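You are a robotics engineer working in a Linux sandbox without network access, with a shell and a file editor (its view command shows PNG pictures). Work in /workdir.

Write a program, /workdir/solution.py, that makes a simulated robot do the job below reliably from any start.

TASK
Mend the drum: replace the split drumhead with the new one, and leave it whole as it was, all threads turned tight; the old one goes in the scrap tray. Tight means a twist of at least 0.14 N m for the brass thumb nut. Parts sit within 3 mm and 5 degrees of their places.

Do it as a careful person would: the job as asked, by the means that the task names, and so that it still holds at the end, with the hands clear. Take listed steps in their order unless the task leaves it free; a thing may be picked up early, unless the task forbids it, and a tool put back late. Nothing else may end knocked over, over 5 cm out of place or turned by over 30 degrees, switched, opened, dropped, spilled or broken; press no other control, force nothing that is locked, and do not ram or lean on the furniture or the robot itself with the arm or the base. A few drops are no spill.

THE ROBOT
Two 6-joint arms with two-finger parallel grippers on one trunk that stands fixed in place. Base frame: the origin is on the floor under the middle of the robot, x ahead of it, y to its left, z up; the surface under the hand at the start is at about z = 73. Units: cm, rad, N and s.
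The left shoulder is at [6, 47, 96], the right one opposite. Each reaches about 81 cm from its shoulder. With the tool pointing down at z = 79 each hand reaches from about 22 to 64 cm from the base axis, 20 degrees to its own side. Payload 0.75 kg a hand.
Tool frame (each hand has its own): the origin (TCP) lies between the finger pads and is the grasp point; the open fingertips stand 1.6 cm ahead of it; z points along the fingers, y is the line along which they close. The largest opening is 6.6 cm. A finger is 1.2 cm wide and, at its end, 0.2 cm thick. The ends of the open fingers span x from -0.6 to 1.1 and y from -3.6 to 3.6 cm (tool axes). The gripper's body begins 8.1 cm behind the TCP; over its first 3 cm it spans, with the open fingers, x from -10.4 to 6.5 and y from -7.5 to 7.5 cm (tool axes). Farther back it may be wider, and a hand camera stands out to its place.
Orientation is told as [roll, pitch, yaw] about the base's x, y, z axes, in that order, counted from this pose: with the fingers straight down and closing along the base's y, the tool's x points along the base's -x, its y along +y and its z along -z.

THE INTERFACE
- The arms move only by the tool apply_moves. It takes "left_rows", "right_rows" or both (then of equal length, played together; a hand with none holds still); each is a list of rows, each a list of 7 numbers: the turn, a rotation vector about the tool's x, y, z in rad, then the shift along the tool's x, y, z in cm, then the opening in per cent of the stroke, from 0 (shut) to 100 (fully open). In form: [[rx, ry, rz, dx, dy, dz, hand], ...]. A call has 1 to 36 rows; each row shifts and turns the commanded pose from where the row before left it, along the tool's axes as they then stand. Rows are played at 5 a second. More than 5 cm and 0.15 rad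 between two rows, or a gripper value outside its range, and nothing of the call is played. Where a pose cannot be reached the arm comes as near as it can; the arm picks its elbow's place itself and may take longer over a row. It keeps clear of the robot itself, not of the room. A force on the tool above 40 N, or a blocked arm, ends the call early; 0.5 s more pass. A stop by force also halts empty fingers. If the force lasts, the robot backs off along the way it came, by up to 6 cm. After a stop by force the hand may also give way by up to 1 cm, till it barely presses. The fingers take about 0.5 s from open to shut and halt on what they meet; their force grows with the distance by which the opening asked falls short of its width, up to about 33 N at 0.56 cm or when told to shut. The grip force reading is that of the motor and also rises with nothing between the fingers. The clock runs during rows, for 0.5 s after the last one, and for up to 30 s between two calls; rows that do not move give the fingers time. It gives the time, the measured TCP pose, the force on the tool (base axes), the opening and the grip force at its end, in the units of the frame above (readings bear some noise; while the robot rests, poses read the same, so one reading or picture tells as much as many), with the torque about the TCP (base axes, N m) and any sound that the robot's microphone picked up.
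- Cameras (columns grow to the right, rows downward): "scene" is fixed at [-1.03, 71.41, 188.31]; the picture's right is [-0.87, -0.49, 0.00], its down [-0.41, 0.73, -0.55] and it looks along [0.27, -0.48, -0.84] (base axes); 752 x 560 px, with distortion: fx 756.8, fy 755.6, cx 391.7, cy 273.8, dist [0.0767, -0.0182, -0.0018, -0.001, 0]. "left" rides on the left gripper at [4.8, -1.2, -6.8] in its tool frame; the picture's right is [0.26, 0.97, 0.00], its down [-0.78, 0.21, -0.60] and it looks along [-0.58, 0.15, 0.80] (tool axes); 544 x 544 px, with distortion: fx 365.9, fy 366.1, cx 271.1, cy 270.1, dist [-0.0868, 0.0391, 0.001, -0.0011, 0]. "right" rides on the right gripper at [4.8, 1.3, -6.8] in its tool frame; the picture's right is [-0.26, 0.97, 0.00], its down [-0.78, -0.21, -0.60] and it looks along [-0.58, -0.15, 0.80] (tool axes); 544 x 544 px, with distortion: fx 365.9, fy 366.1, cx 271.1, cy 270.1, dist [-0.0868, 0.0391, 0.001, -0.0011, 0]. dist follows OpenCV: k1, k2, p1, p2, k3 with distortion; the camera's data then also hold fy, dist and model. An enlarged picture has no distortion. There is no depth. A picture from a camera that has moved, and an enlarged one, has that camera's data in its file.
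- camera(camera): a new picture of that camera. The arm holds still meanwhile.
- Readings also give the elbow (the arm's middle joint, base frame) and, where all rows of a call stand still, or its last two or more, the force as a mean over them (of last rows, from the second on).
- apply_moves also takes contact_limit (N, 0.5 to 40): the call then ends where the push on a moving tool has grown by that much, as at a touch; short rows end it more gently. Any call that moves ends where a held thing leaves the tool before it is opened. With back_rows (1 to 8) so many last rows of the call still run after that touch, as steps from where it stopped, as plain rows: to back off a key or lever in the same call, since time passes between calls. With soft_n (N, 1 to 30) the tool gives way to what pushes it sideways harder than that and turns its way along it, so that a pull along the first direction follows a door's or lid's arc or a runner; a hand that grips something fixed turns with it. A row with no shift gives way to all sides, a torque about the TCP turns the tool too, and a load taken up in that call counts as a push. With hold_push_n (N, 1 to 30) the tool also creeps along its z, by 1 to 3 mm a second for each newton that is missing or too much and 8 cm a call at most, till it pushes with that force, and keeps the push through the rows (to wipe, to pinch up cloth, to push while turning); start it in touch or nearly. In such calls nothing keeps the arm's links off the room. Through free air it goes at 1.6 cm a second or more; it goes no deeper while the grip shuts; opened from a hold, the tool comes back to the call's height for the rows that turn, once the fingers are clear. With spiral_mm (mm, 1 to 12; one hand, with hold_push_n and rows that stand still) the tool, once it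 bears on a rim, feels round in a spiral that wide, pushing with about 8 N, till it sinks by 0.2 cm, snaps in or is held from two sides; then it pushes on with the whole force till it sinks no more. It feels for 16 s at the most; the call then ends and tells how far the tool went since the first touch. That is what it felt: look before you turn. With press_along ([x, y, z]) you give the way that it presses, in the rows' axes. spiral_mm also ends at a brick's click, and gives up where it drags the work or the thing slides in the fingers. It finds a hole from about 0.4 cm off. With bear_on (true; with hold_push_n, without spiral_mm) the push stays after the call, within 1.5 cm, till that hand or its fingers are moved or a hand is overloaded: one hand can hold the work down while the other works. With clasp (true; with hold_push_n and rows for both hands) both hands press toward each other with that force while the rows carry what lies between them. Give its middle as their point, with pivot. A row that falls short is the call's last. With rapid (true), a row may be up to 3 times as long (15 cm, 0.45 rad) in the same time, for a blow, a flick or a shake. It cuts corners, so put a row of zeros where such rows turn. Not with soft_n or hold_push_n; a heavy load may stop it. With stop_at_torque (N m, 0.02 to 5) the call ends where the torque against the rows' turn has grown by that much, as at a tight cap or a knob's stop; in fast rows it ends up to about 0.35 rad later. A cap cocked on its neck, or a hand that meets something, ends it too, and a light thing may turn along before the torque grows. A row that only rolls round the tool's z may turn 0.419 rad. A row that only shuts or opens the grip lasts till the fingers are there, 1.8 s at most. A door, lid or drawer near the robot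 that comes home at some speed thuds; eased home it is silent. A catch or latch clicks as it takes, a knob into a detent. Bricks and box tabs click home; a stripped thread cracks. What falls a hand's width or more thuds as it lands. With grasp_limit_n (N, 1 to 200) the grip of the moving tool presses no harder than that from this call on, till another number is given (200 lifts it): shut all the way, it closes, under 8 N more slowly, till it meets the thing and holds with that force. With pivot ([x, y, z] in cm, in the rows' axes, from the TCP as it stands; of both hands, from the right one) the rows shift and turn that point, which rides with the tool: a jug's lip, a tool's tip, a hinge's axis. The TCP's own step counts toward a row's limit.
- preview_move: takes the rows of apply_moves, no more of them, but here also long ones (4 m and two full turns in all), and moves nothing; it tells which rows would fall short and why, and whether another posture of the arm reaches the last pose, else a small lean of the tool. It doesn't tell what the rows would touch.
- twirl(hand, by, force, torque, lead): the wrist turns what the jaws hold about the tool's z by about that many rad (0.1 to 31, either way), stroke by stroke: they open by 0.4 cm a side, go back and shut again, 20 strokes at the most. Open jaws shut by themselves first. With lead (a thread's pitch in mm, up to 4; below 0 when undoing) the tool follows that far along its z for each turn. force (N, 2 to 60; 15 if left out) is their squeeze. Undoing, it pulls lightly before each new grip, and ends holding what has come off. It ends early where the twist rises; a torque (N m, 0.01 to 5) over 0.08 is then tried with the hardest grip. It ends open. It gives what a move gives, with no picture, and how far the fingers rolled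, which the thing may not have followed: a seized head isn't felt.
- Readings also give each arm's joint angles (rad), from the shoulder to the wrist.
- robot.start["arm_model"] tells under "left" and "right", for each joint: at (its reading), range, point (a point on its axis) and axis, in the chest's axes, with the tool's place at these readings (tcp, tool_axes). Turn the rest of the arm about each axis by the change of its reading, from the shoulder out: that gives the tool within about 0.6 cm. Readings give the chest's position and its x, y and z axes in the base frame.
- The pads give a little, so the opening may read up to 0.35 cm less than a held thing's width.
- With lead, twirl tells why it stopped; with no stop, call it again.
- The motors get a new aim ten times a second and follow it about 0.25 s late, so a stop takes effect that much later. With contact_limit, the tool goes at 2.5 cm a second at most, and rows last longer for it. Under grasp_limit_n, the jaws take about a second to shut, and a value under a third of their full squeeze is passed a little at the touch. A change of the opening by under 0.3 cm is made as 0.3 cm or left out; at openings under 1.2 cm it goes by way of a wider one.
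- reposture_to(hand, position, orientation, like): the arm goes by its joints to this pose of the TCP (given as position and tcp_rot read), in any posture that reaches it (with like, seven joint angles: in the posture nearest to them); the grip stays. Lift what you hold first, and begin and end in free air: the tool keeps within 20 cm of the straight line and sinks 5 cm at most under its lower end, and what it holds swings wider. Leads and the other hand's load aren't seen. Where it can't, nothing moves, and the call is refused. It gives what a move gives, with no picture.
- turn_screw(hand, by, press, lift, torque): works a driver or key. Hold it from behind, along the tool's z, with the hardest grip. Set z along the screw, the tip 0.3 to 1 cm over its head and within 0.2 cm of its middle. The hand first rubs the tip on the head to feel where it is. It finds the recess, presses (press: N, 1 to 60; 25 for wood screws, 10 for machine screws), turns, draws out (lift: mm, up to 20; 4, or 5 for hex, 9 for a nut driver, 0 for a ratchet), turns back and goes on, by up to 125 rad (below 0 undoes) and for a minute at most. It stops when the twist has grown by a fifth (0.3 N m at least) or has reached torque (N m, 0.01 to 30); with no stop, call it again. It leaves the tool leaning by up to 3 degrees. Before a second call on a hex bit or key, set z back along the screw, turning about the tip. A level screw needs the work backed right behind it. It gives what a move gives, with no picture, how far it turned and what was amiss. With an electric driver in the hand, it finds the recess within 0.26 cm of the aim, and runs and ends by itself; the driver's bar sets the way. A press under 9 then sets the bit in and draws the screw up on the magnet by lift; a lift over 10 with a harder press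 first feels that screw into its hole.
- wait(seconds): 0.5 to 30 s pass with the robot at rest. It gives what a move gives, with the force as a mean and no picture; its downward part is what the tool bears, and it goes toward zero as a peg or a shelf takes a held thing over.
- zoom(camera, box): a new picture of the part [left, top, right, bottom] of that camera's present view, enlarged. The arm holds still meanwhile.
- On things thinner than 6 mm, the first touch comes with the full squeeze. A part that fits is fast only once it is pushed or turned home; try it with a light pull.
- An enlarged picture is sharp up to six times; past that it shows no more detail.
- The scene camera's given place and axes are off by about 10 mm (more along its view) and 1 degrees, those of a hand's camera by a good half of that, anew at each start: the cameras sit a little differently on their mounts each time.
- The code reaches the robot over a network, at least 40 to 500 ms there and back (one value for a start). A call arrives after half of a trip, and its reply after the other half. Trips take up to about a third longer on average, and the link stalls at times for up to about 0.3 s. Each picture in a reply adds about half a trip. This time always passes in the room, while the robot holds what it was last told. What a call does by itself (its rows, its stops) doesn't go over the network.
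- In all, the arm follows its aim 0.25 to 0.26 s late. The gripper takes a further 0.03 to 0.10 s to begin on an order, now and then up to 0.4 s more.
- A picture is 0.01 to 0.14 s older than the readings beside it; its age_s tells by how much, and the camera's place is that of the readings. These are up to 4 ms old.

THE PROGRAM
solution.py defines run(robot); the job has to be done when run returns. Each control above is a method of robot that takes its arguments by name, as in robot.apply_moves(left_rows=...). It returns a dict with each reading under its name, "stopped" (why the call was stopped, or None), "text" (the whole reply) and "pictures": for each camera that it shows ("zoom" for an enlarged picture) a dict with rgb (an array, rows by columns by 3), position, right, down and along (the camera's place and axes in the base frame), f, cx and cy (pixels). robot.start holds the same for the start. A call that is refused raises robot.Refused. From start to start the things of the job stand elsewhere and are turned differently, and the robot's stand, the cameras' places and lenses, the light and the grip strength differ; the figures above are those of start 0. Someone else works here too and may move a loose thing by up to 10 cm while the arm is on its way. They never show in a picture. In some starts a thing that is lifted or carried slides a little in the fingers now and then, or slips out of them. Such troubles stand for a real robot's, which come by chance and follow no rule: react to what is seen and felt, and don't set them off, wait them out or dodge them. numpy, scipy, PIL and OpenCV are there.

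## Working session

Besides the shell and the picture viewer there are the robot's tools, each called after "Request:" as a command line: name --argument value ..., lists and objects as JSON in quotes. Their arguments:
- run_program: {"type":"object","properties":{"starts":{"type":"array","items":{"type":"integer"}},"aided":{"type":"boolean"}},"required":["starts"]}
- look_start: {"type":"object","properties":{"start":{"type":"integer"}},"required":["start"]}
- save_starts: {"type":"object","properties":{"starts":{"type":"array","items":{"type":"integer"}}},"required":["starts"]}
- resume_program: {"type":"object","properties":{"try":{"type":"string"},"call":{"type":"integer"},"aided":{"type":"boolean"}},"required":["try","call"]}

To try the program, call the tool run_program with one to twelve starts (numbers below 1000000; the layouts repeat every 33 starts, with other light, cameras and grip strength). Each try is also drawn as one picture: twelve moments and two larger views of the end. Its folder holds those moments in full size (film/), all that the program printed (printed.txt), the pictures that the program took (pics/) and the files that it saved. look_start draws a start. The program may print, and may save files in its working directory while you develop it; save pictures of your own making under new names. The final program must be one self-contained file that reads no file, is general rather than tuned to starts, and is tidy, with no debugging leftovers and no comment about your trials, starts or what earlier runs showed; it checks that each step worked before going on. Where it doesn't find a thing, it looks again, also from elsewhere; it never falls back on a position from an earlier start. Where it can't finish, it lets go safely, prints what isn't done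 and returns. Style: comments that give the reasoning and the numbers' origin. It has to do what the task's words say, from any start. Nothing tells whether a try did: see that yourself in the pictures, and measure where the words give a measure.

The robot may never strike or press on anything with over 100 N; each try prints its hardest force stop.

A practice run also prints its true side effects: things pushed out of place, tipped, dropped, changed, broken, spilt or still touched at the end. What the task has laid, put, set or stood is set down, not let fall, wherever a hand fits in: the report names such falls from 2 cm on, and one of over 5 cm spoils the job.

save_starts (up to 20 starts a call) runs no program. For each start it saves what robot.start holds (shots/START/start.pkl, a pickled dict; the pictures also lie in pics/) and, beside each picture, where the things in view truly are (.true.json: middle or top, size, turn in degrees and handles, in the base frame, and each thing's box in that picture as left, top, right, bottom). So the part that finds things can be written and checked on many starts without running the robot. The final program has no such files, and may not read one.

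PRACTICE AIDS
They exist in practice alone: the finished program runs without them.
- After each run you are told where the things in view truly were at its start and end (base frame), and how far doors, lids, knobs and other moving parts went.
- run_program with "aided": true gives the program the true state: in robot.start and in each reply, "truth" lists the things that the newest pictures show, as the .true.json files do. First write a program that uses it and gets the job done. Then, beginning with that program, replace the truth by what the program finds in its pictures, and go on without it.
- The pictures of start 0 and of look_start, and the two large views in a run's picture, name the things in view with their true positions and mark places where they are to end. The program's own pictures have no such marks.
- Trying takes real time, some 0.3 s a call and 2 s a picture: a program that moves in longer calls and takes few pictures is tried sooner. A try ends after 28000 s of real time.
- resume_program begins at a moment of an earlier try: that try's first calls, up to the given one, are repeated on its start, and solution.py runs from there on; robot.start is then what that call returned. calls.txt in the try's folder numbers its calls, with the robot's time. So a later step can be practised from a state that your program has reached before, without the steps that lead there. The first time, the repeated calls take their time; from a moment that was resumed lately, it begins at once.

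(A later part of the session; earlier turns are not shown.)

```bash
cd /workdir; ls; ls parts dev runs; wc -l parts/*.py dev/*.py; cat parts/00_base.py parts/10_vision.py
```

```text
dev
parts
pics
runs
shots
solution.py
start0
dev:
arm1.py
build.py
col.py
dbg.py
dims.py
exp1.py
exp2.py
exp3.py
exp4.py
exp5.py
exp6.py
exp7.py
exp8.py
exp9.py
expu.py
fing.py
fit1.pkl
fit1.py
fit2.pkl
kcal.py
kin.py
lib.py
lib0.py
m0.png
m1.png
m2.png
mont.py
plot.py
summ.py
t1.py
t2.py
t3.py
tips.py
top.py
v.png
vis1.py

parts:
00_base.py
10_vision.py
15_models.py
20_arm.py
30_calib.py

runs:
002_start1
004_start0
005_start0
006_start0
006_start1
006_start3
007_start3
008_start3
009_start3
010_start3
011_start3
012_start3
013_start3
014_start3
015_start3
016_start3
017_start3
018_start0
018_start11
018_start13
018_start16
018_start18
018_start2
018_start22
018_start23
018_start24
018_start29
018_start31
018_start4
  123 parts/00_base.py
  227 parts/10_vision.py
   94 parts/15_models.py
  185 parts/20_arm.py
   60 parts/30_calib.py
   64 dev/arm1.py
   11 dev/build.py
   15 dev/col.py
   47 dev/dbg.py
   26 dev/dims.py
   35 dev/exp1.py
   40 dev/exp2.py
   14 dev/exp3.py
   25 dev/exp4.py
   20 dev/exp5.py
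   13 dev/exp6.py
   32 dev/exp7.py
   20 dev/exp8.py
   19 dev/exp9.py
   19 dev/expu.py
   58 dev/fing.py
   31 dev/fit1.py
   26 dev/kcal.py
   24 dev/kin.py
   15 dev/lib.py
   32 dev/lib0.py
   11 dev/mont.py
   11 dev/plot.py
   14 dev/summ.py
   20 dev/t1.py
    9 dev/t2.py
   23 dev/t3.py
   18 dev/tips.py
   22 dev/top.py
  110 dev/vis1.py
 1513 total
import math

import cv2
import numpy as np
from scipy.optimize import least_squares
from scipy.spatial.transform import Rotation

UP = np.array([0.0, 0.0, 1.0])
TOOL_DOWN = np.diag([-1.0, 1.0, -1.0])  # tool axes at roll = pitch = yaw = 0
STROKE = 6.6                            # largest opening, cm


def rot(v):
    """Rotation matrix of a rotation vector."""
    return cv2.Rodrigues(np.asarray(v, float))[0]


def rotvec(R):
    return Rotation.from_matrix(R).as_rotvec()


def pose(p=(0, 0, 0), R=None):
    T = np.eye(4)
    T[:3, 3] = p
    if R is not None:
        T[:3, :3] = R
    return T


def inv(T):
    return pose(-T[:3, :3].T @ T[:3, 3], T[:3, :3].T)


def apply(T, P):
    return np.asarray(P, float) @ T[:3, :3].T + T[:3, 3]


def twist(x):
    """Small pose change from six numbers: shift, then rotation vector."""
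    return pose(x[:3], rot(x[3:6]))


def untwist(T):
    return np.r_[T[:3, 3], rotvec(T[:3, :3])]


def shifted(T, d):
    return pose(T[:3, 3] + d, T[:3, :3])


def blend(A, B, t):
    """The pose a fraction t of the straight way from A to B."""
    turn = rotvec(A[:3, :3].T @ B[:3, :3])
    return pose(A[:3, 3] + t * (B[:3, 3] - A[:3, 3]), A[:3, :3] @ rot(t * turn))


def flat(x, y, z, yaw=0.0):
    return pose([x, y, z], rot(UP * yaw))


def downward(p, yaw):
    """Tool pose with the fingers straight down; the camera then looks toward yaw."""
    return pose(p, rot(UP * yaw) @ TOOL_DOWN)


def heading(a):
    return np.array([math.cos(a), math.sin(a), 0.0])


def bearing(v):
    return math.atan2(v[1], v[0])


def wrap(a, period=2 * math.pi):
    return (a + period / 2) % period - period / 2


def norm(v):
    return float(np.linalg.norm(v))


def unit(v):
    return v / (np.linalg.norm(v, axis=-1, keepdims=True) + 1e-12)


class Chain:
    """Kinematics of one arm from the robot's own arm model."""

    JOINTS = [0, 1, 3, 4, 5, 6]  # the model's third joint is a dummy

    def __init__(self, model, chest):
        j = self.JOINTS
        self.rest = np.array(model["at"])[j]
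        self.points = np.array(model["point"])[j] + chest
        self.axes = unit(np.array(model["axis"])[j])
        self.limits = np.array(model["range"])[j]
        self.tool = pose(np.array(model["tcp"]) + chest,
                         Rotation.from_matrix(np.array(model["tool_axes"]).T).as_matrix())
        self.shoulder = self.points[1]

    def forward(self, q):
        """Tool pose and Jacobian (base axes) at joint angles q."""
        R, t = np.eye(3), np.zeros(3)
        axes, points = np.empty((6, 3)), np.empty((6, 3))
        for i in range(6):
            axes[i], points[i] = R @ self.axes[i], R @ self.points[i] + t
            R = R @ rot(self.axes[i] * (q[i] - self.rest[i]))
            t = points[i] - R @ self.points[i]
        T = pose(t, R) @ self.tool
        return T, np.vstack([np.cross(axes, T[:3, 3] - points).T, axes.T])

    def inverse(self, T, q):
        """Joint angles near q for the tool pose T, or None."""
        q = np.array(q, float)
        for _ in range(40):
            now, J = self.forward(q)
            e = np.r_[T[:3, 3] - now[:3, 3], 20 * rotvec(T[:3, :3] @ now[:3, :3].T)]
            if norm(e) < 2e-3:
                return q
            J[3:] *= 20
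            d = np.linalg.solve(J.T @ J + 1e-2 * np.eye(6), J.T @ e)
            q += d * min(1.0, 0.4 / np.abs(d).max())
        return None


# ---------------------------------------------------------------- pictures

class Shot:
    """A picture with its camera pose and two feature planes: brightness and warmth.

    Warmth, (R - B) / (R + B), hardly depends on shading: brass is about 0.42, the table
    0.13, steel and the new head 0, the shell -0.3.
    """

    def __init__(self, picture):
        self.rgb = picture["rgb"]
        self.height, self.width = self.rgb.shape[:2]
        self.focal = np.array([picture["f"], picture.get("fy", picture["f"])])
        self.centre = np.array([picture["cx"], picture["cy"]])
        self.lens = np.array(picture.get("dist", np.zeros(5)), float)
        axes = np.array([picture["right"], picture["down"], picture["along"]]).T
        self.T = pose(picture["position"], Rotation.from_matrix(axes).as_matrix())
        x = cv2.GaussianBlur(self.rgb.astype(np.float32), (0, 0), 0.8)
        self.light = np.sqrt(x.mean(2) / 64)
        self.warmth = (x[..., 0] - x[..., 2]) / (x[..., 0] + x[..., 2] + 30)
        self.planes = np.dstack([self.light, self.warmth])
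        self.hidden = np.zeros((self.height, self.width), np.uint8)

    def project(self, X):
        """Pixels of points in the camera's frame."""
        n = np.clip(X[..., :2] / np.maximum(X[..., 2:], 0.5), -1.5, 1.5)
        x, y = n[..., 0], n[..., 1]
        k1, k2, p1, p2 = self.lens[:4]
        r = x * x + y * y
        g = 1 + r * (k1 + k2 * r)
        return np.stack([x * g + 2 * p1 * x * y + p2 * (r + 2 * x * x),
                         y * g + p1 * (r + 2 * y * y) + 2 * p2 * x * y], -1) * self.focal + self.centre

    def pixels(self, P):
        return self.project(apply(inv(self.T), P))

    def on_plane(self, uv, z):
        """Where the rays of these pixels meet the level plane at height z."""
        K = np.array([[self.focal[0], 0, self.centre[0]], [0, self.focal[1], self.centre[1]], [0, 0, 1]])
        n = cv2.undistortPoints(np.asarray(uv, float).reshape(-1, 1, 2), K, self.lens)[:, 0]
        rays = np.c_[n, np.ones(len(n))] @ self.T[:3, :3].T
        return self.T[:3, 3] + rays * ((z - self.T[2, 3]) / np.minimum(rays[:, 2:], -1e-3))

    def shows(self, uv):
        i = np.round(uv).astype(int)
        u, v = i[..., 0], i[..., 1]
        inside = (u >= 2) & (v >= 2) & (u < self.width - 2) & (v < self.height - 2)
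        return inside & (self.hidden[np.clip(v, 0, self.height - 1), np.clip(u, 0, self.width - 1)] == 0)

    def hide(self, P, margin=4):
        """Mark the convex hull of these points as covering the view."""
        X = apply(inv(self.T), P)
        X = X[X[:, 2] > 1.0]
        if len(X) > 2:
            hull = cv2.convexHull(np.round(self.project(X)).astype(np.int32))
            cv2.fillConvexPoly(self.hidden, hull, 1)
            cv2.polylines(self.hidden, [hull], True, 1, 2 * margin + 1)


# What an edge has on its inner side; it decides which change across the edge counts.
ANY, BRASS, BLUE, DARK, LIGHT = range(5)


class Outline:
    """The edges of a thing as seen from `eye`, and the solids that may cover them."""

    def __init__(self, eye):
        self.eye = eye
        self.edges, self.tubes, self.boxes = [], [], []

    def add(self, P, along, outward, kind):
        self.edges.append([P, np.broadcast_to(along, P.shape), np.broadcast_to(outward, P.shape),
                           np.broadcast_to(kind, len(P))])

    def circle(self, c, r, z, n, kind=ANY, facing=0):
        """A level circle; facing = 1 keeps only the arc toward the eye, -1 the arc away."""
        a = (np.arange(n) + 0.5) * 2 * math.pi / n
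        e = np.c_[np.cos(a), np.sin(a), 0 * a]
        P = e * r + [c[0], c[1], z]
        keep = ((self.eye - P) * e).sum(1) * facing >= 0
        self.add(P, np.cross(UP, e), e, np.where(keep, kind, -1))

    def flanks(self, c, r, z0, z1, n, kind=ANY):
        """The two silhouette lines of an upright cylinder."""
        v = self.eye[:2] - c[:2]
        half = math.acos(min(1.0, r / (norm(v) + 1e-9)))
        for a in (bearing(v) + half, bearing(v) - half):
            foot = heading(a) * r + [c[0], c[1], 0]
            self.line(foot + UP * z0, foot + UP * z1, n, heading(a), kind if half > 0 else -1)

    def line(self, A, B, n, outward, kind=ANY):
        self.add(A + ((np.arange(n) + 0.5) / n)[:, None] * (B - A), unit(B - A), outward, kind)

    def in_sight(self, P):
        """Which points no solid covers; solids are shrunk a little so that their own edges pass."""
        e = 0.03
        d = unit(self.eye - P)
        d = np.where(np.abs(d) < 1e-6, 1e-6, d)
        clear = np.ones(len(P), bool)
        for c, inner, outer, z0, z1 in self.tubes:
            ta, tb = (z0 + e - P[:, 2]) / d[:, 2], (z1 - e - P[:, 2]) / d[:, 2]
            t0, t1 = np.maximum(np.minimum(ta, tb), 0), np.maximum(ta, tb)
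            o, v = P[:, :2] - c[:2], d[:, :2]
            nearest = np.clip(-(o * v).sum(1) / (v * v).sum(1), t0, t1)
            r0, r1, rn = (np.linalg.norm(o + t[:, None] * v, axis=1) for t in (t0, t1, nearest))
            clear &= ~((t1 > t0) & (rn < outer - e) & (np.maximum(r0, r1) > inner + e))
        for yaw, low, high in self.boxes:
            R = rot(UP * yaw)
            o, v = P @ R, d @ R
            v = np.where(np.abs(v) < 1e-6, 1e-6, v)
            ta, tb = (np.array(low) + e - o) / v, (np.array(high) - e - o) / v
            clear &= np.maximum(np.minimum(ta, tb).max(1), 0) >= np.maximum(ta, tb).min(1)
        return clear


def edge_samples(shot, outline_of, T, cover=None):
    """The visible edge points of a thing at pose T: pixels, normals in the picture, kinds, and
    how far each moves along its normal for a twist of the thing about its own origin."""
    C = inv(shot.T) @ T
    outline = outline_of(inv(C)[:3, 3])
    P, along, outward, kind = (np.concatenate(x) for x in zip(*outline.edges))
    X = apply(C, P)
    keep = (kind >= 0) & (X[:, 2] > 2) & shot.shows(shot.project(X))
    keep[keep] = outline.in_sight(P[keep])
    if cover is not None:
        cover_of, at = cover
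        keep[keep] = cover_of(apply(inv(at), shot.T[:3, 3])).in_sight(apply(inv(at) @ T, P[keep]))
    P, X, along, outward, kind = P[keep], X[keep], along[keep], outward[keep], kind[keep]
    uv = shot.project(X)
    G = np.stack([(shot.project(X + 0.01 * C[:3, i]) - uv) / 0.01 for i in range(3)], -1)
    normal = unit(np.einsum("nij,nj->ni", G, along)[:, ::-1] * [1, -1])
    a = np.einsum("ni,nij->nj", normal, G)
    sign = np.where((a * outward).sum(1) < 0, -1.0, 1.0)[:, None]
    return uv, normal * sign, kind, np.c_[a, np.cross(P, a)] * sign


def edge_strength(shot, uv, normal, kind, reach):
    """Edge strength (0 to 1) at each pixel step within `reach` along each normal."""
    steps = np.arange(-reach - 1, reach + 2)
    grid = (uv[:, None] + steps[None, :, None] * normal[:, None]).astype(np.float32)
    aside = (normal[:, None, ::-1] * [1, -1]).astype(np.float32)
    v = sum(cv2.remap(shot.planes, grid + j * aside, None, cv2.INTER_LINEAR,
                      borderMode=cv2.BORDER_REPLICATE) for j in (-1, 0, 1)) / 3
    slope = (v[:, 2:] - v[:, :-2]) / 2
    light, warmth, k = slope[..., 0], slope[..., 1], kind[:, None]
    s = np.select([k == ANY, k == BRASS, k == BLUE, k == DARK, k == LIGHT],
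                  [np.hypot(light, 1.5 * warmth), -warmth, warmth, light, -light])
    s = np.maximum(s, 0) * shot.shows(grid[:, 1:-1])
    return s / (s + 0.03)  # 0.03 a pixel is a clear edge; glints count for little more


class Fit:
    """A fitted pose, the share of its edges that were found, and its information matrix."""

    def __init__(self, T, share=0.0, count=0, information=None):
        self.T, self.share, self.count, self.information = T, share, count, information


def fit_edges(shots, outline_of, T, spread, reaches=(12, 6, 4), prior=None, cover=None):
    """Move the pose T until the thing's outline lies on the edges in the shots.

    `spread` is the prior's standard deviation for each part of the twist. Each point is drawn
    softly toward all edges near it, over a shrinking range, so a wrong neighbour seldom wins.
    """
    prior = T if prior is None else prior
    stiffness = np.diag(1 / np.array(spread, float) ** 2)
    for reach in reaches:
        parts = []
        for shot in shots:
            uv, normal, kind, J = edge_samples(shot, outline_of, T, cover)
            if len(uv):
                parts.append((edge_strength(shot, uv, normal, kind, reach + 2), kind, J))
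        if sum(len(p[1]) for p in parts) < 8:
            return Fit(T)
        s, kind, J = (np.concatenate(x) for x in zip(*parts))
        left, mid, right = s[:, :-2], s[:, 1:-1], s[:, 2:]
        peak = (mid >= left) & (mid > right) & (mid > 0.21)
        place = np.arange(-reach - 1, reach + 2) + peak * 0.5 * (left - right) / np.minimum(
            left - 2 * mid + right, -1e-9)
        trust = np.where(kind == ANY, 1.0, 2.0)
        strength = peak * mid * trust[:, None]
        x0, x = untwist(inv(prior) @ T), np.zeros(6)
        for sigma in np.geomspace(reach / 2, max(reach / 8, 0.8), 8):
            gap = place - (J @ x)[:, None]
            w = strength * np.exp(-0.5 * (gap / sigma) ** 2)
            total = w.sum(1)
            pull = (w * gap).sum(1) / (total + 1e-9)
            # Neighbouring points err alike, so each counts as if it were three sigma uncertain.
            weight = trust * total / (total + 0.15) / (3 * sigma) ** 2
            H = (J.T * weight) @ J
            x += np.linalg.solve(H + stiffness, J.T @ (weight * pull) - stiffness @ (x0 + x))
        T = T @ twist(x)
    return Fit(T, float((total > 0.15).mean()), len(total), H)


def search_edges(shots, outline_of, T, twists, blur=2.0, cover=None):
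    """Of many small twists of T, the one that puts most of the outline on edges."""
    score = np.zeros(len(twists))
    for shot in shots:
        uv, normal, kind, J = edge_samples(shot, outline_of, T, cover)
        if not len(uv):
            continue
        moves = np.round(twists @ J.T).astype(np.int32)
        reach = int(min(np.abs(moves).max() + 1, 120))
        s = edge_strength(shot, uv, normal, kind, reach).astype(np.float32)
        s = cv2.GaussianBlur(s * s, (0, 0), sigmaX=blur, sigmaY=0.01)
        s = (s - s.mean(1, keepdims=True)) * np.where(kind == ANY, 1, 2)[:, None]
        score += s[np.arange(len(uv)), np.clip(moves + reach, 0, 2 * reach)].sum(1)
    return T @ twist(twists[score.argmax()])


def lattice(*ranges):
    """All twists on a grid; each range is (half width, step), or None for a part held at zero."""
    axes = [np.zeros(1) if r is None else np.arange(-r[0], r[0] + r[1] / 2, r[1]) for r in ranges]
    axes += [np.zeros(1)] * (6 - len(axes))
    return np.stack(np.meshgrid(*axes), -1).reshape(-1, 6)


def brass_spots(shot):
    """Middle pixel and area of each brass-coloured patch."""
    table = np.percentile(shot.warmth[shot.light > 1.0], 75) if (shot.light > 1.0).any() else 0.13
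    mask = (shot.warmth > np.clip(table, 0.08, 0.2) + 0.16) & (shot.light > 0.6) & (shot.hidden == 0)
    mask = cv2.morphologyEx(mask.astype(np.uint8), cv2.MORPH_OPEN, np.ones((3, 3), np.uint8))
    _, _, stats, middles = cv2.connectedComponentsWithStats(mask)
    return middles[1:], stats[1:, cv2.CC_STAT_AREA]
```

```bash
cd /workdir; cat parts/15_models.py parts/20_arm.py
```

```text
# ---------------------------------------------------------------- the parts' shapes
# Sizes in cm, measured on close pictures; heights count from the table under the shell.

TABLE = 73.0
ORIGIN = np.zeros(3)
STUD_CIRCLE, STUD_R, STUD_TOP = 10.4, 0.27, 6.3
SHELL_R, SHELL_TOP = 7.57, 5.5
RING_R, RING_FOOT, RING_TOP, SKIN = 8.37, 4.3, 5.0, 5.7   # a head, seated on the shell
HOOP_IN, HOOP_OUT, HOOP_TOP = 7.9, 8.37, 6.86
EAR_END, EAR_HALF, EAR_TOP = 11.46, 1.06, 5.33
NUT_R, NECK_R, BORE_R, NECK_H, NUT_H = 1.04, 0.6, 0.29, 1.35, 2.38
TIP = 1.6                                                 # fingertips ahead of the TCP


def stud(k):
    return heading(k * math.pi / 3) * STUD_CIRCLE


def finger_edges(width, side, back):
    """Far inner and near outer edge of a finger, `back` cm behind its tip (tool frame)."""
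    return (np.array([-0.117 - 0.357 * back, side * (width / 2 + 0.097 * back), TIP - back]),
            np.array([0.859 + 0.202 * back, side * (width / 2 + 0.18 + 0.426 * back), TIP - back]))


def open_fingers(eye):
    o = Outline(eye)
    for side in (1, -1):
        outward = np.array([0.0, side, 0.0])
        o.line(finger_edges(STROKE, side, 0.1)[0], finger_edges(STROKE, side, 4.5)[0], 24, -outward, DARK)
        o.line(finger_edges(STROKE, side, 0.15)[1], finger_edges(STROKE, side, 2.2)[1], 20, outward, DARK)
        y = side * (STROKE / 2 + 0.014)
        o.line(np.array([0.0, y, TIP]), np.array([0.7, y, TIP]), 8, -outward, DARK)
    return o


def finger_hulls(width):
    """Convex pieces that together cover both fingers (tool frame)."""
    for side in (1, -1):
        blade = []
        for back in range(9):
            far, near = finger_edges(width, side, back)
            blade += [far, near, [near[0], side * width / 2, near[2]], [far[0], near[1], far[2]]]
        yield np.array(blade)
        yield np.array([[x, side * (width / 2 + y), z] for x in (-2.0, 1.45)
                        for y in (1.2, 3, 5, 8) for z in (-0.6, -2.5, -4.5, -6)])


def add_nut(o, c, z):
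    """A thumb nut standing on its neck at height z."""
    o.tubes += [(c, -1, NUT_R, z + NECK_H, z + NUT_H), (c, -1, NECK_R, z, z + NECK_H)]
    o.circle(c, BORE_R, z + NUT_H, 12, DARK)
    o.circle(c, NUT_R, z + NUT_H, 24, BRASS, facing=-1)
    o.circle(c, NUT_R, z + NECK_H, 24, BRASS, facing=1)
    o.flanks(c, NUT_R, z + NECK_H, z + NUT_H, 4, BRASS)
    o.flanks(c, NECK_R, z, z + NECK_H, 4, BRASS)


def add_hoop(o):
    o.tubes.append((ORIGIN, HOOP_IN, HOOP_OUT, RING_TOP, HOOP_TOP))
    o.circle(ORIGIN, HOOP_IN, HOOP_TOP, 90)
    o.circle(ORIGIN, HOOP_OUT, HOOP_TOP, 90, facing=-1)
    for k in range(6):
        yaw = k * math.pi / 3
        e, t, z = heading(yaw), heading(yaw + math.pi / 2), UP * EAR_TOP
        o.boxes.append((yaw, [HOOP_IN, -EAR_HALF, RING_TOP], [EAR_END, EAR_HALF, EAR_TOP]))
        for s in (t, -t):
            o.line(e * 8.5 + s * EAR_HALF + z, e * EAR_END + s * EAR_HALF + z, 7, s)
        o.line(e * EAR_END - t * EAR_HALF + z, e * EAR_END + t * EAR_HALF + z, 5, e)


def add_shell(o):
    o.tubes.append((ORIGIN, -1, SHELL_R, 0, SHELL_TOP))
    o.circle(ORIGIN, SHELL_R, 0, 60, BLUE, facing=1)
    o.flanks(ORIGIN, SHELL_R, 0, RING_FOOT, 5, BLUE)
    for k in range(6):
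        o.boxes.append((k * math.pi / 3, [7.5, -0.6, 1.4], [11.1, 0.6, 2.6]))
        o.flanks(stud(k), STUD_R, 2.6, RING_TOP, 5)


def drum_outline(nuts=range(6), hoop=True, head=True):
    def outline(eye):
        o = Outline(eye)
        add_shell(o)
        if head:
            o.tubes.append((ORIGIN, -1, RING_R, RING_FOOT, RING_TOP))
            o.circle(ORIGIN, RING_R, RING_FOOT, 60, facing=1)
        if hoop:
            add_hoop(o)
        for k in nuts:
            add_nut(o, stud(k), EAR_TOP)
        return o
    return outline


# ---------------------------------------------------------------- the arms

class Trouble(Exception):
    """A step that did not work and could not be put right."""


class Arm:
    """One arm, moved in true coordinates.

    Friction gives each joint a dead band: it moves only once its command leads it by BAND, and
    gravity shifts that band by SAG. Every move therefore adds the lead that its direction needs,
    and `lead` remembers where the command was left. Both tables come from stepping the joints.
    """

    BAND = np.array([0.0015, 0.012, 0.007, 0.003, 0.0035, 0.0025])
    SAG = np.array([0.0, 0.014, -0.007, 0.0, 0.006, 0.0])
    SLIP = np.array([0.0012, 0.002, 0.002, 0.003, 0.003, 0.004])  # least step a joint makes
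    ELBOW_LEAST = 0.5                                             # the arm is straight at 0.2

    def __init__(self, robot, side, start):
        self.robot, self.side = robot, side
        self.sign = 1 if side == "left" else -1
        self.chain = Chain(start["arm_model"][side], np.array(start["chest position"]))
        self.offset, self.lead, self.opening = np.zeros(6), np.zeros(6), 100.0
        self.read(start)
        self.stated_mount = inv(self.chain.forward(self.q)[0]) @ Shot(start["pictures"][side]).T
        self.mount = self.stated_mount

    def read(self, reply):
        key = self.side + "_"
        turn = Rotation.from_euler("xyz", reply[key + "tcp_rot"]).as_matrix()
        self.q = np.array(reply[key + "joint angles"])[Chain.JOINTS]
        self.refine(pose(reply[key + "position"], turn @ TOOL_DOWN))
        self.width, self.force = reply[key + "width"], np.array(reply[key + "force"])
        self.reply = reply

    def refine(self, stated):
        """The stated pose is told more finely than the joint angles, so take them from it."""
        q = self.chain.inverse(stated, self.q)
        if q is not None and np.abs(q - self.q).max() < 0.1:
            self.q = q

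    @property
    def T(self):
        return self.chain.forward(self.q + self.offset)[0]

    def call(self, control, **arguments):
        self.read(getattr(self.robot, control)(**arguments))
        return self.reply

    def picture(self, box=None):
        if box is None:
            shot = Shot(self.robot.camera(camera=self.side)["pictures"][self.side])
        else:
            shot = Shot(self.robot.zoom(camera=self.side, box=box)["pictures"]["zoom"])
        self.refine(shot.T @ inv(self.stated_mount))
        shot.q, shot.T = self.q, self.T @ self.mount
        return shot

    def look(self, box=None):
        """A picture in which the fingers are marked as covering the view."""
        shot = self.picture(box)
        for hull in finger_hulls(self.width):
            shot.hide(apply(self.T, hull))
        return shot

    def solve(self, T, q=None):
        """Joint readings for the true pose T, or None where that is too near a limit."""
        q = self.chain.inverse(T, (self.q if q is None else q) + self.offset)
        if q is None:
            return None
        q = q - self.offset
        low, high = self.chain.limits.T
        usable = (q > low + 0.05).all() and (q < high - 0.05).all()
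        return q if usable and q[2] > self.ELBOW_LEAST and q[4] > 0.15 else None

    def posture(self, T):
        """Joint readings for T in the usual posture: elbow up, wrist bent down."""
        toward = bearing(T[:3, 3] - 20 * T[:3, 2] - self.chain.shoulder) * self.chain.axes[0, 2]
        for roll in (0.0, 2.0, -2.0):
            q = self.solve(T, np.array([toward, 0.4, 1.3, 0.0, 1.3, roll]))
            if q is not None:
                return q
        return None

    def line(self, poses, step, turn):
        """Joint way points for straight lines through the poses, or None."""
        way, q, A = [], self.q, self.T
        for B in poses:
            x = untwist(inv(A) @ B)
            n = int(max(norm(x[:3]) / step, norm(x[3:]) / turn)) + 1
            for i in range(1, n + 1):
                q = self.solve(blend(A, B, i / n), q)
                if q is None:
                    return None
                way.append(q)
            A = B
        return way

    def rows(self, way):
        """Rows that take the joints through the way points; also the lead they end with."""
        lead, last, rows = self.lead.copy(), self.q.copy(), []
        A = self.chain.forward(self.q + lead - self.SAG)[0]
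        for q in way:
            moving = np.abs(q - last) > self.SLIP / 2
            lead[moving] = (np.sign(q - last) * self.BAND)[moving]
            last[moving] = q[moving]
            B = self.chain.forward(q + lead - self.SAG)[0]
            x = untwist(inv(A) @ B)
            n = int(max(norm(x[:3]) / 4.9, norm(x[3:]) / 0.148)) + 1  # a row's limits
            for i in range(n):
                y = untwist(inv(blend(A, B, i / n)) @ blend(A, B, (i + 1) / n))
                rows.append([*map(float, y[3:]), *map(float, y[:3]), self.opening])
            A = B
        return rows, lead

    def follow(self, way, **options):
        """Play the way points; returns why that was stopped, or None."""
        rows, self.lead = self.rows(way)
        for i in range(0, len(rows), 36):
            reply = self.call("apply_moves", **{self.side + "_rows": rows[i:i + 36]}, **options)
            if reply["stopped"]:
                return reply["stopped"]
        return None

    def move(self, *poses, step=3.5, turn=0.12, width=None, **options):
        """Go in straight lines through the poses, `step` cm a row (five rows a second)."""
        way = self.line(poses, step, turn)
        if way is None:
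            raise Trouble(f"the {self.side} hand cannot reach {poses[-1][:3, 3].round(1)}")
        if width is not None:
            self.opening = 100 * width / STROKE
        return self.follow(way, **options)

    def swing(self, q, width=None, pace=1.0):
        """Go to joint readings q in a straight line of the joints."""
        start = self.q
        travel = norm(self.chain.forward(q)[0][:3, 3] - self.chain.forward(start)[0][:3, 3])
        n = int(max(travel / 3.5, np.abs(q - start).max() / 0.12) / pace) + 1
        if width is not None:
            self.opening = 100 * width / STROKE
        return self.follow([start + (q - start) * i / n for i in range(1, n + 1)])

    def settle(self, T, sideways=0.07, upright=0.15, angle=0.015, tries=5, point=ORIGIN):
        """Trim until `point` (tool frame) is where T puts it. Joints move in small jumps, so each
        trim moves only those joints whose jump helps more than its scatter harms."""
        weight = 1 / np.array([sideways, sideways, upright, angle, angle, angle])
        for attempt in range(tries + 1):
            now, J = self.chain.forward(self.q + self.offset)
            e = np.r_[apply(T, point) - apply(now, point), rotvec(T[:3, :3] @ now[:3, :3].T)] * weight
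            if norm(e[:2]) < 1 and abs(e[2]) < 1 and norm(e[3:]) < 1.5:
                return True
            if attempt == tries:
                return False
            J[:3] += np.cross(J[3:].T, now[:3, :3] @ point).T
            J *= weight[:, None]
            options = []
            for bits in range(1, 64):
                used = np.array([bits >> i & 1 for i in range(6)], bool)
                d = np.zeros(6)
                d[used] = np.linalg.lstsq(J[:, used], e, rcond=None)[0]
                d = np.sign(d) * np.maximum(np.abs(d), self.SLIP)
                scatter = J * self.SLIP * np.where(d * self.lead < 0, 1.0, 0.5)
                options.append((norm(J @ d - e) ** 2 + (scatter[:, used] ** 2).sum(), bits, d))
            self.follow([self.q + min(options)[2]])

    def hand(self, width, force=None):
        self.opening = 100 * width / STROKE
        limit = {} if force is None else {"grasp_limit_n": force}
        self.call("apply_moves", **{self.side + "_rows": [[0.0] * 6 + [self.opening]]}, **limit)
        return self.width

    def viewing(self, target, distance, yaw, tilt=0.0, roll=0.0):
        """The tool pose that shows the target between the open fingertips."""
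        R = rot(UP * yaw) @ rot([0, -tilt, 0]) @ rot([roll, 0, 0]) @ TOOL_DOWN
        eye = self.mount[:3, 3]
        return pose(target - R @ (eye + distance * unit(np.array([0.5, 0, TIP]) - eye)), R)

    def toward(self, p):
        return bearing(np.asarray(p)[:2] - self.chain.shoulder[:2])

    def distance(self, p):
        return norm(np.asarray(p)[:2] - self.chain.shoulder[:2])
```

```bash
cd /workdir; cat parts/30_calib.py dev/dbg.py dev/lib.py dev/build.py dev/exp1.py dev/exp9.py dev/expu.py
```

```text
# ---------------------------------------------------------------- calibration

def root(information):
    values, vectors = np.linalg.eigh(information)
    return (vectors * np.sqrt(np.maximum(values, 0))).T


class Calibration:
    """Joint offsets and camera mounts of both arms, from pictures of the fingers and of the
    whole drum, which stands level on the table while they are taken."""

    # Joint offsets, then mount shift and turn: the errors that the robot's description gives.
    SPREAD = np.array([0.01, 0.01, 0.01, 0.03, 0.03, 0.05, 0.5, 0.5, 0.5, 0.006, 0.006, 0.006])

    def __init__(self, arms, drum):
        self.arms, self.fingers, self.views = arms, [], []
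        self.x = np.r_[np.zeros(24), drum[:2, 3], bearing(drum[:3, 0])]

    def unpack(self, x, arm):
        own = x[12 * self.arms.index(arm):][:12]
        return own[:6], twist(own[6:]) @ arm.stated_mount

    @staticmethod
    def drum(x):
        return flat(x[24], x[25], TABLE, x[26])

    def residuals(self, x):
        out = [x[:24] / np.tile(self.SPREAD, 2)]
        for arm, seen, weight in self.fingers:
            out.append(weight @ untwist(inv(self.unpack(x, arm)[1] @ seen)))
        for arm, q, seen, weight in self.views:
            offset, mount = self.unpack(x, arm)
            out.append(weight @ untwist(inv(arm.chain.forward(q + offset)[0] @ mount @ seen) @ self.drum(x)))
        return np.concatenate(out)

    def solve(self):
        """Update the arms; returns the drum's pose."""
        self.x = least_squares(self.residuals, self.x, loss="soft_l1", f_scale=2.0, x_scale="jac").x
        for arm in self.arms:
            arm.offset, arm.mount = self.unpack(self.x, arm)
        return self.drum(self.x)

    def add_fingers(self, arm, shot):
        """`shot` shows the arm's own open fingers, unmasked."""
        T = arm.T
        if not any(entry[0] is arm for entry in self.fingers):
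            for _ in range(2):
                T = search_edges([shot], open_fingers, T, lattice(*[(1.5, 0.1)] * 3), blur=3)
        fit = fit_edges([shot], open_fingers, T, [1, 1, 1, 0.01, 0.01, 0.01])
        if fit.share > 0.7:
            self.fingers.append((arm, inv(shot.T) @ fit.T, root(fit.information)))
        return fit.share > 0.7

    def add_drum(self, arm, shot, fit):
        # The arm's own model is good to about 0.4 mm and 2 mrad, however sharp the picture.
        slack = np.diag([0.04, 0.04, 0.04, 0.002, 0.002, 0.002]) ** 2
        covariance = np.linalg.inv(fit.information + np.eye(6)) + slack
        self.views.append((arm, shot.q, inv(shot.T) @ fit.T, root(np.linalg.inv(covariance))))


import pickle, sys, time, os
np.set_printoptions(precision=3, suppress=True, linewidth=190)
class Rec:
    """Development wrapper: counts calls, keeps a log."""
    def __init__(s, robot, n=0):
        s._r, s.n, s.start, s.Refused = robot, n, robot.start, robot.Refused
        s.t = 0; s.truth = robot.start.get('truth')
    def __getattr__(s, name):
        f = getattr(s._r, name)
        def g(**k):
            r = f(**k); s.n += 1; s.t = r.get('time_s', s.t); s.truth = r.get('truth', s.truth)
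            extra = [l for l in r['text'].split('\n') if not l.startswith(('time_s', 'left_', 'right_', 'chest', 'taken')) and 'joints allow' not in l and 'times; it' not in l]
            if r['stopped'] or extra: LOG('   call', s.n, name, '|', r['stopped'], '|', ' / '.join(extra))
            return r
        return g
    def __getstate__(s): return {}
    def __setstate__(s, d): pass
def LOG(*a):
    with open('log.txt', 'a') as f: print(*a, file=f)
NP = [0]
def keep(shot, name, *draw):
    NP[0] += 1
    k = 1
    im = shot.rgb[:, :, ::-1].copy()
    for outline, T in draw:
        for u in edge_samples(shot, outline, T)[0]:
            im[int(round(u[1])), int(round(u[0]))] = (0, 255, 0)
    cv2.imwrite(f'k{NP[0]:03d}_{name}.png', im)
    d = {a: b for a, b in shot.__dict__.items() if a not in ('light', 'warmth', 'planes')}
    pickle.dump((d, [T for _, T in draw]), open(f'k{NP[0]:03d}_{name}.pkl', 'wb'))
def things(robot, name):
    return [t for t in (robot.truth or []) if name in t['name']]
def brief(robot, *names):
    return ' ; '.join(f"{t['name'][-9:]} {t['centre']} y{t['yaw']} t{t['tilt']}" for n in names for t in things(robot, n) if 'centre' in t)
import types, base64, zlib
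def _register():
    m = types.ModuleType(__name__); m.__dict__.update(globals()); sys.modules[__name__] = m
def checkpoint(robot, state, note=''):
    _register()
    pickle.dump((state, robot.n), open(f'ck{robot.n:04d}.pkl', 'wb'))
    LOG('== checkpoint', robot.n, 't', robot.t, note)
def restore(robot):
    _register()
    state, n = pickle.loads(zlib.decompress(base64.b64decode(CK)))
    return Rec(robot, n), state
import glob,sys,pickle,json
for f in sorted(glob.glob('/workdir/parts/*.py')): exec(open(f).read())
np.set_printoptions(precision=3, suppress=True, linewidth=190)
def start(s): return pickle.load(open(f'/workdir/shots/{s}/start.pkl','rb'))
def truth(s):
    out={}
    for f in glob.glob(f'/workdir/shots/{s}/pics/*.true.json'):
        t=json.load(open(f)); t=t['things'] if isinstance(t,dict) else t
        for o in t:
            if 'centre' in o and 'nut' not in o['name']: out[o['name']]=o
    return out
def load(f):
    d,Ts=pickle.load(open(f,'rb'))
    s=Shot(dict(rgb=d['rgb'],f=1,cx=0,cy=0,right=[1,0,0],down=[0,1,0],along=[0,0,1],position=[0,0,0])); s.__dict__.update(d)
    return s,Ts
import sys,glob,base64,zlib
# usage: build.py [dev files...] [checkpoint.pkl]
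src=''.join(open(f).read() for f in sorted(glob.glob('/workdir/parts/*.py')))
args=sys.argv[1:]
if args:
    ck=[a for a in args if a.endswith('.pkl')]
    src+=open('/workdir/dev/dbg.py').read()
    src+='\nCK = %r\n'%(base64.b64encode(zlib.compress(open(ck[0],'rb').read())) if ck else None)
    src+=''.join(open(a).read() for a in args if a.endswith('.py'))
compile(src,'solution.py','exec')
open('/workdir/solution.py','w').write(src)
def locate_by_nuts(shot, T):
    mids, area = brass_spots(shot)
    tops = apply(T, [stud(k) + UP * 7 for k in range(6)])
    if not len(mids): return T
    P = shot.on_plane(mids, TABLE + 7); size = area * (np.linalg.norm(P - shot.T[:3, 3], axis=1) / shot.focal[0]) ** 2
    P = P[(size > 1.5) & (size < 12)]; best = (0, T)
    for p in P:
        for t in tops:
            if norm(p - t) < 6:
                sc = np.exp(-(np.linalg.norm((tops + p - t)[:, None] - P, axis=2).min(1) / 1.2) ** 2).sum()
                if sc > best[0]: best = (sc, shifted(T, p - t))
    return best[1]
def calibrate(robot, L, R):
    st = robot.start
    d = [t for t in st['truth'] + robot.truth if 'shell' in t['name'] or 'hoop' in t['name']][0]; drum = flat(*d['centre'][:2], TABLE, wrap(math.radians(d['yaw'] + 90), math.pi/3))
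    cal = Calibration([L, R], drum)
    for a in (L, R):
        C = drum[:3, 3] + UP * 6; b = a.toward(C)
        for i, (dist, yaw, tilt, roll) in enumerate([(32, 0, .1, 0), (27, -.8, 0, 0), (27, .8, 0, 0), (24, 0, .5, 0), (26, 0, .1, .3), (26, 0, .1, -.3)]):
            for more in (0, .15, .3, .45):
                T = a.viewing(C, dist, b + yaw, 0, roll); Tl = pose(C, rot(heading(b + np.pi / 2) * -(tilt + more))) @ pose(-C) @ T
                q = a.posture(Tl)
                if q is not None: break
            if q is None: LOG('no view', i); continue
            a.swing(q); shot = a.picture()
            if i < 3:
                ok = cal.add_fingers(a, shot); cal.solve(); shot.T = a.T @ a.mount
            for hull in finger_hulls(a.width): shot.hide(apply(a.T, hull))
            f = fit_edges([shot], drum_outline(), locate_by_nuts(shot, drum), [2, 2, 2, .06, .06, .1], (24, 12, 6, 4))
            keep(shot, 'cal', (drum_outline(), f.T))
            LOG(a.side, i, ok, round(f.share, 2), f.count, untwist(inv(drum) @ f.T))
            if f.share > .7: cal.add_drum(a, shot, f); drum = cal.solve()
        a.swing(a.posture(downward([24, a.sign * 42, 105], 0)))
    LOG(cal.x, (cal.residuals(cal.x) ** 2).sum(), brief(robot, 'shell'))
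    return L, R, drum
SURVEY = [(1.1, 28, 0.05), (0.8, 40, 0.25), (0.0, 36, 0.25), (0.15, 22, -0.1)]
def run(robot):
    robot = Rec(robot); st = robot.start
    L, R = Arm(robot, 'left', st), Arm(robot, 'right', st); shots = []
    for a in (L, R): a.swing(a.posture(downward([24, a.sign * 42, 108], 0)))
    for a in (L, R):
        for b, r, tilt in SURVEY:
            b *= -a.sign
            a.swing(a.posture(pose(a.chain.shoulder * [1, 1, 0] + heading(b) * r + UP * 112, rot(UP * b) @ rot([0, -tilt, 0]) @ TOOL_DOWN)))
            shots.append((a, a.look()))
    robot.start.update({k: v for k, v in R.reply.items() if k.startswith(('left_', 'right_'))})
    mounts = L.stated_mount, R.stated_mount
    L, R, drum = calibrate(robot, L, R)
    for a, s in shots:
        raw = s.T; s.T = a.chain.forward(s.q + a.offset)[0] @ a.mount; s.raw = raw
        s.hidden[:] = 0
        for hull in finger_hulls(6.6): s.hide(apply(a.chain.forward(s.q + a.offset)[0], hull))
        keep(s, 'sur', (drum_outline(), drum))
    checkpoint(robot, (L, R, drum))
def spin(a, angle, per=0.41, dz=0.0, **opt):
    n = int(abs(angle) / per - 1e-9) + 1
    return a.call('apply_moves', **{a.side + '_rows': [[0, 0, angle / n, 0, 0, dz / n, a.opening]] * n}, **opt)
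def st(a, G):
    r = a.reply; s = a.side + '_'
    return f"t{r['time_s']} q6 {a.q[5]:.3f} w{a.width} gf{r[s+'gripper_force']} F{r[s+'force']} M{r[s+'moment']} e{(a.T[:3,3]-G[:3,3])} tilt{np.cross(G[:3,2],a.T[:3,2])[:2]}"
def sideways(p, yaw, dip, roll):
    z = heading(yaw) * math.cos(dip) - UP * math.sin(dip); x = roll * heading(yaw + np.pi / 2)
    return pose(p, np.c_[x, np.cross(z, x), z])
def anypost(a, T):
    toward = bearing(T[:3, 3] - 20 * T[:3, 2] - a.chain.shoulder) * a.chain.axes[0, 2]; out = []
    for q3 in (0, 1.5, -1.5):
        for q5 in (0, 2, -2):
            q = a.solve(T, np.array([toward, .4, 1.5, q3, 1.2, q5]))
            if q is not None: out.append(q)
    return min(out, key=lambda q: abs(q[3]) + .3 * abs(q[5])) if out else None
def aim(a, eye, target, roll=0):
    z = unit(np.array(target, float) - eye); x = unit(np.cross(-UP, z)); C = pose(eye, np.c_[x, np.cross(z, x), z] @ rot([0, 0, roll]))
    return C @ inv(a.mount)
```

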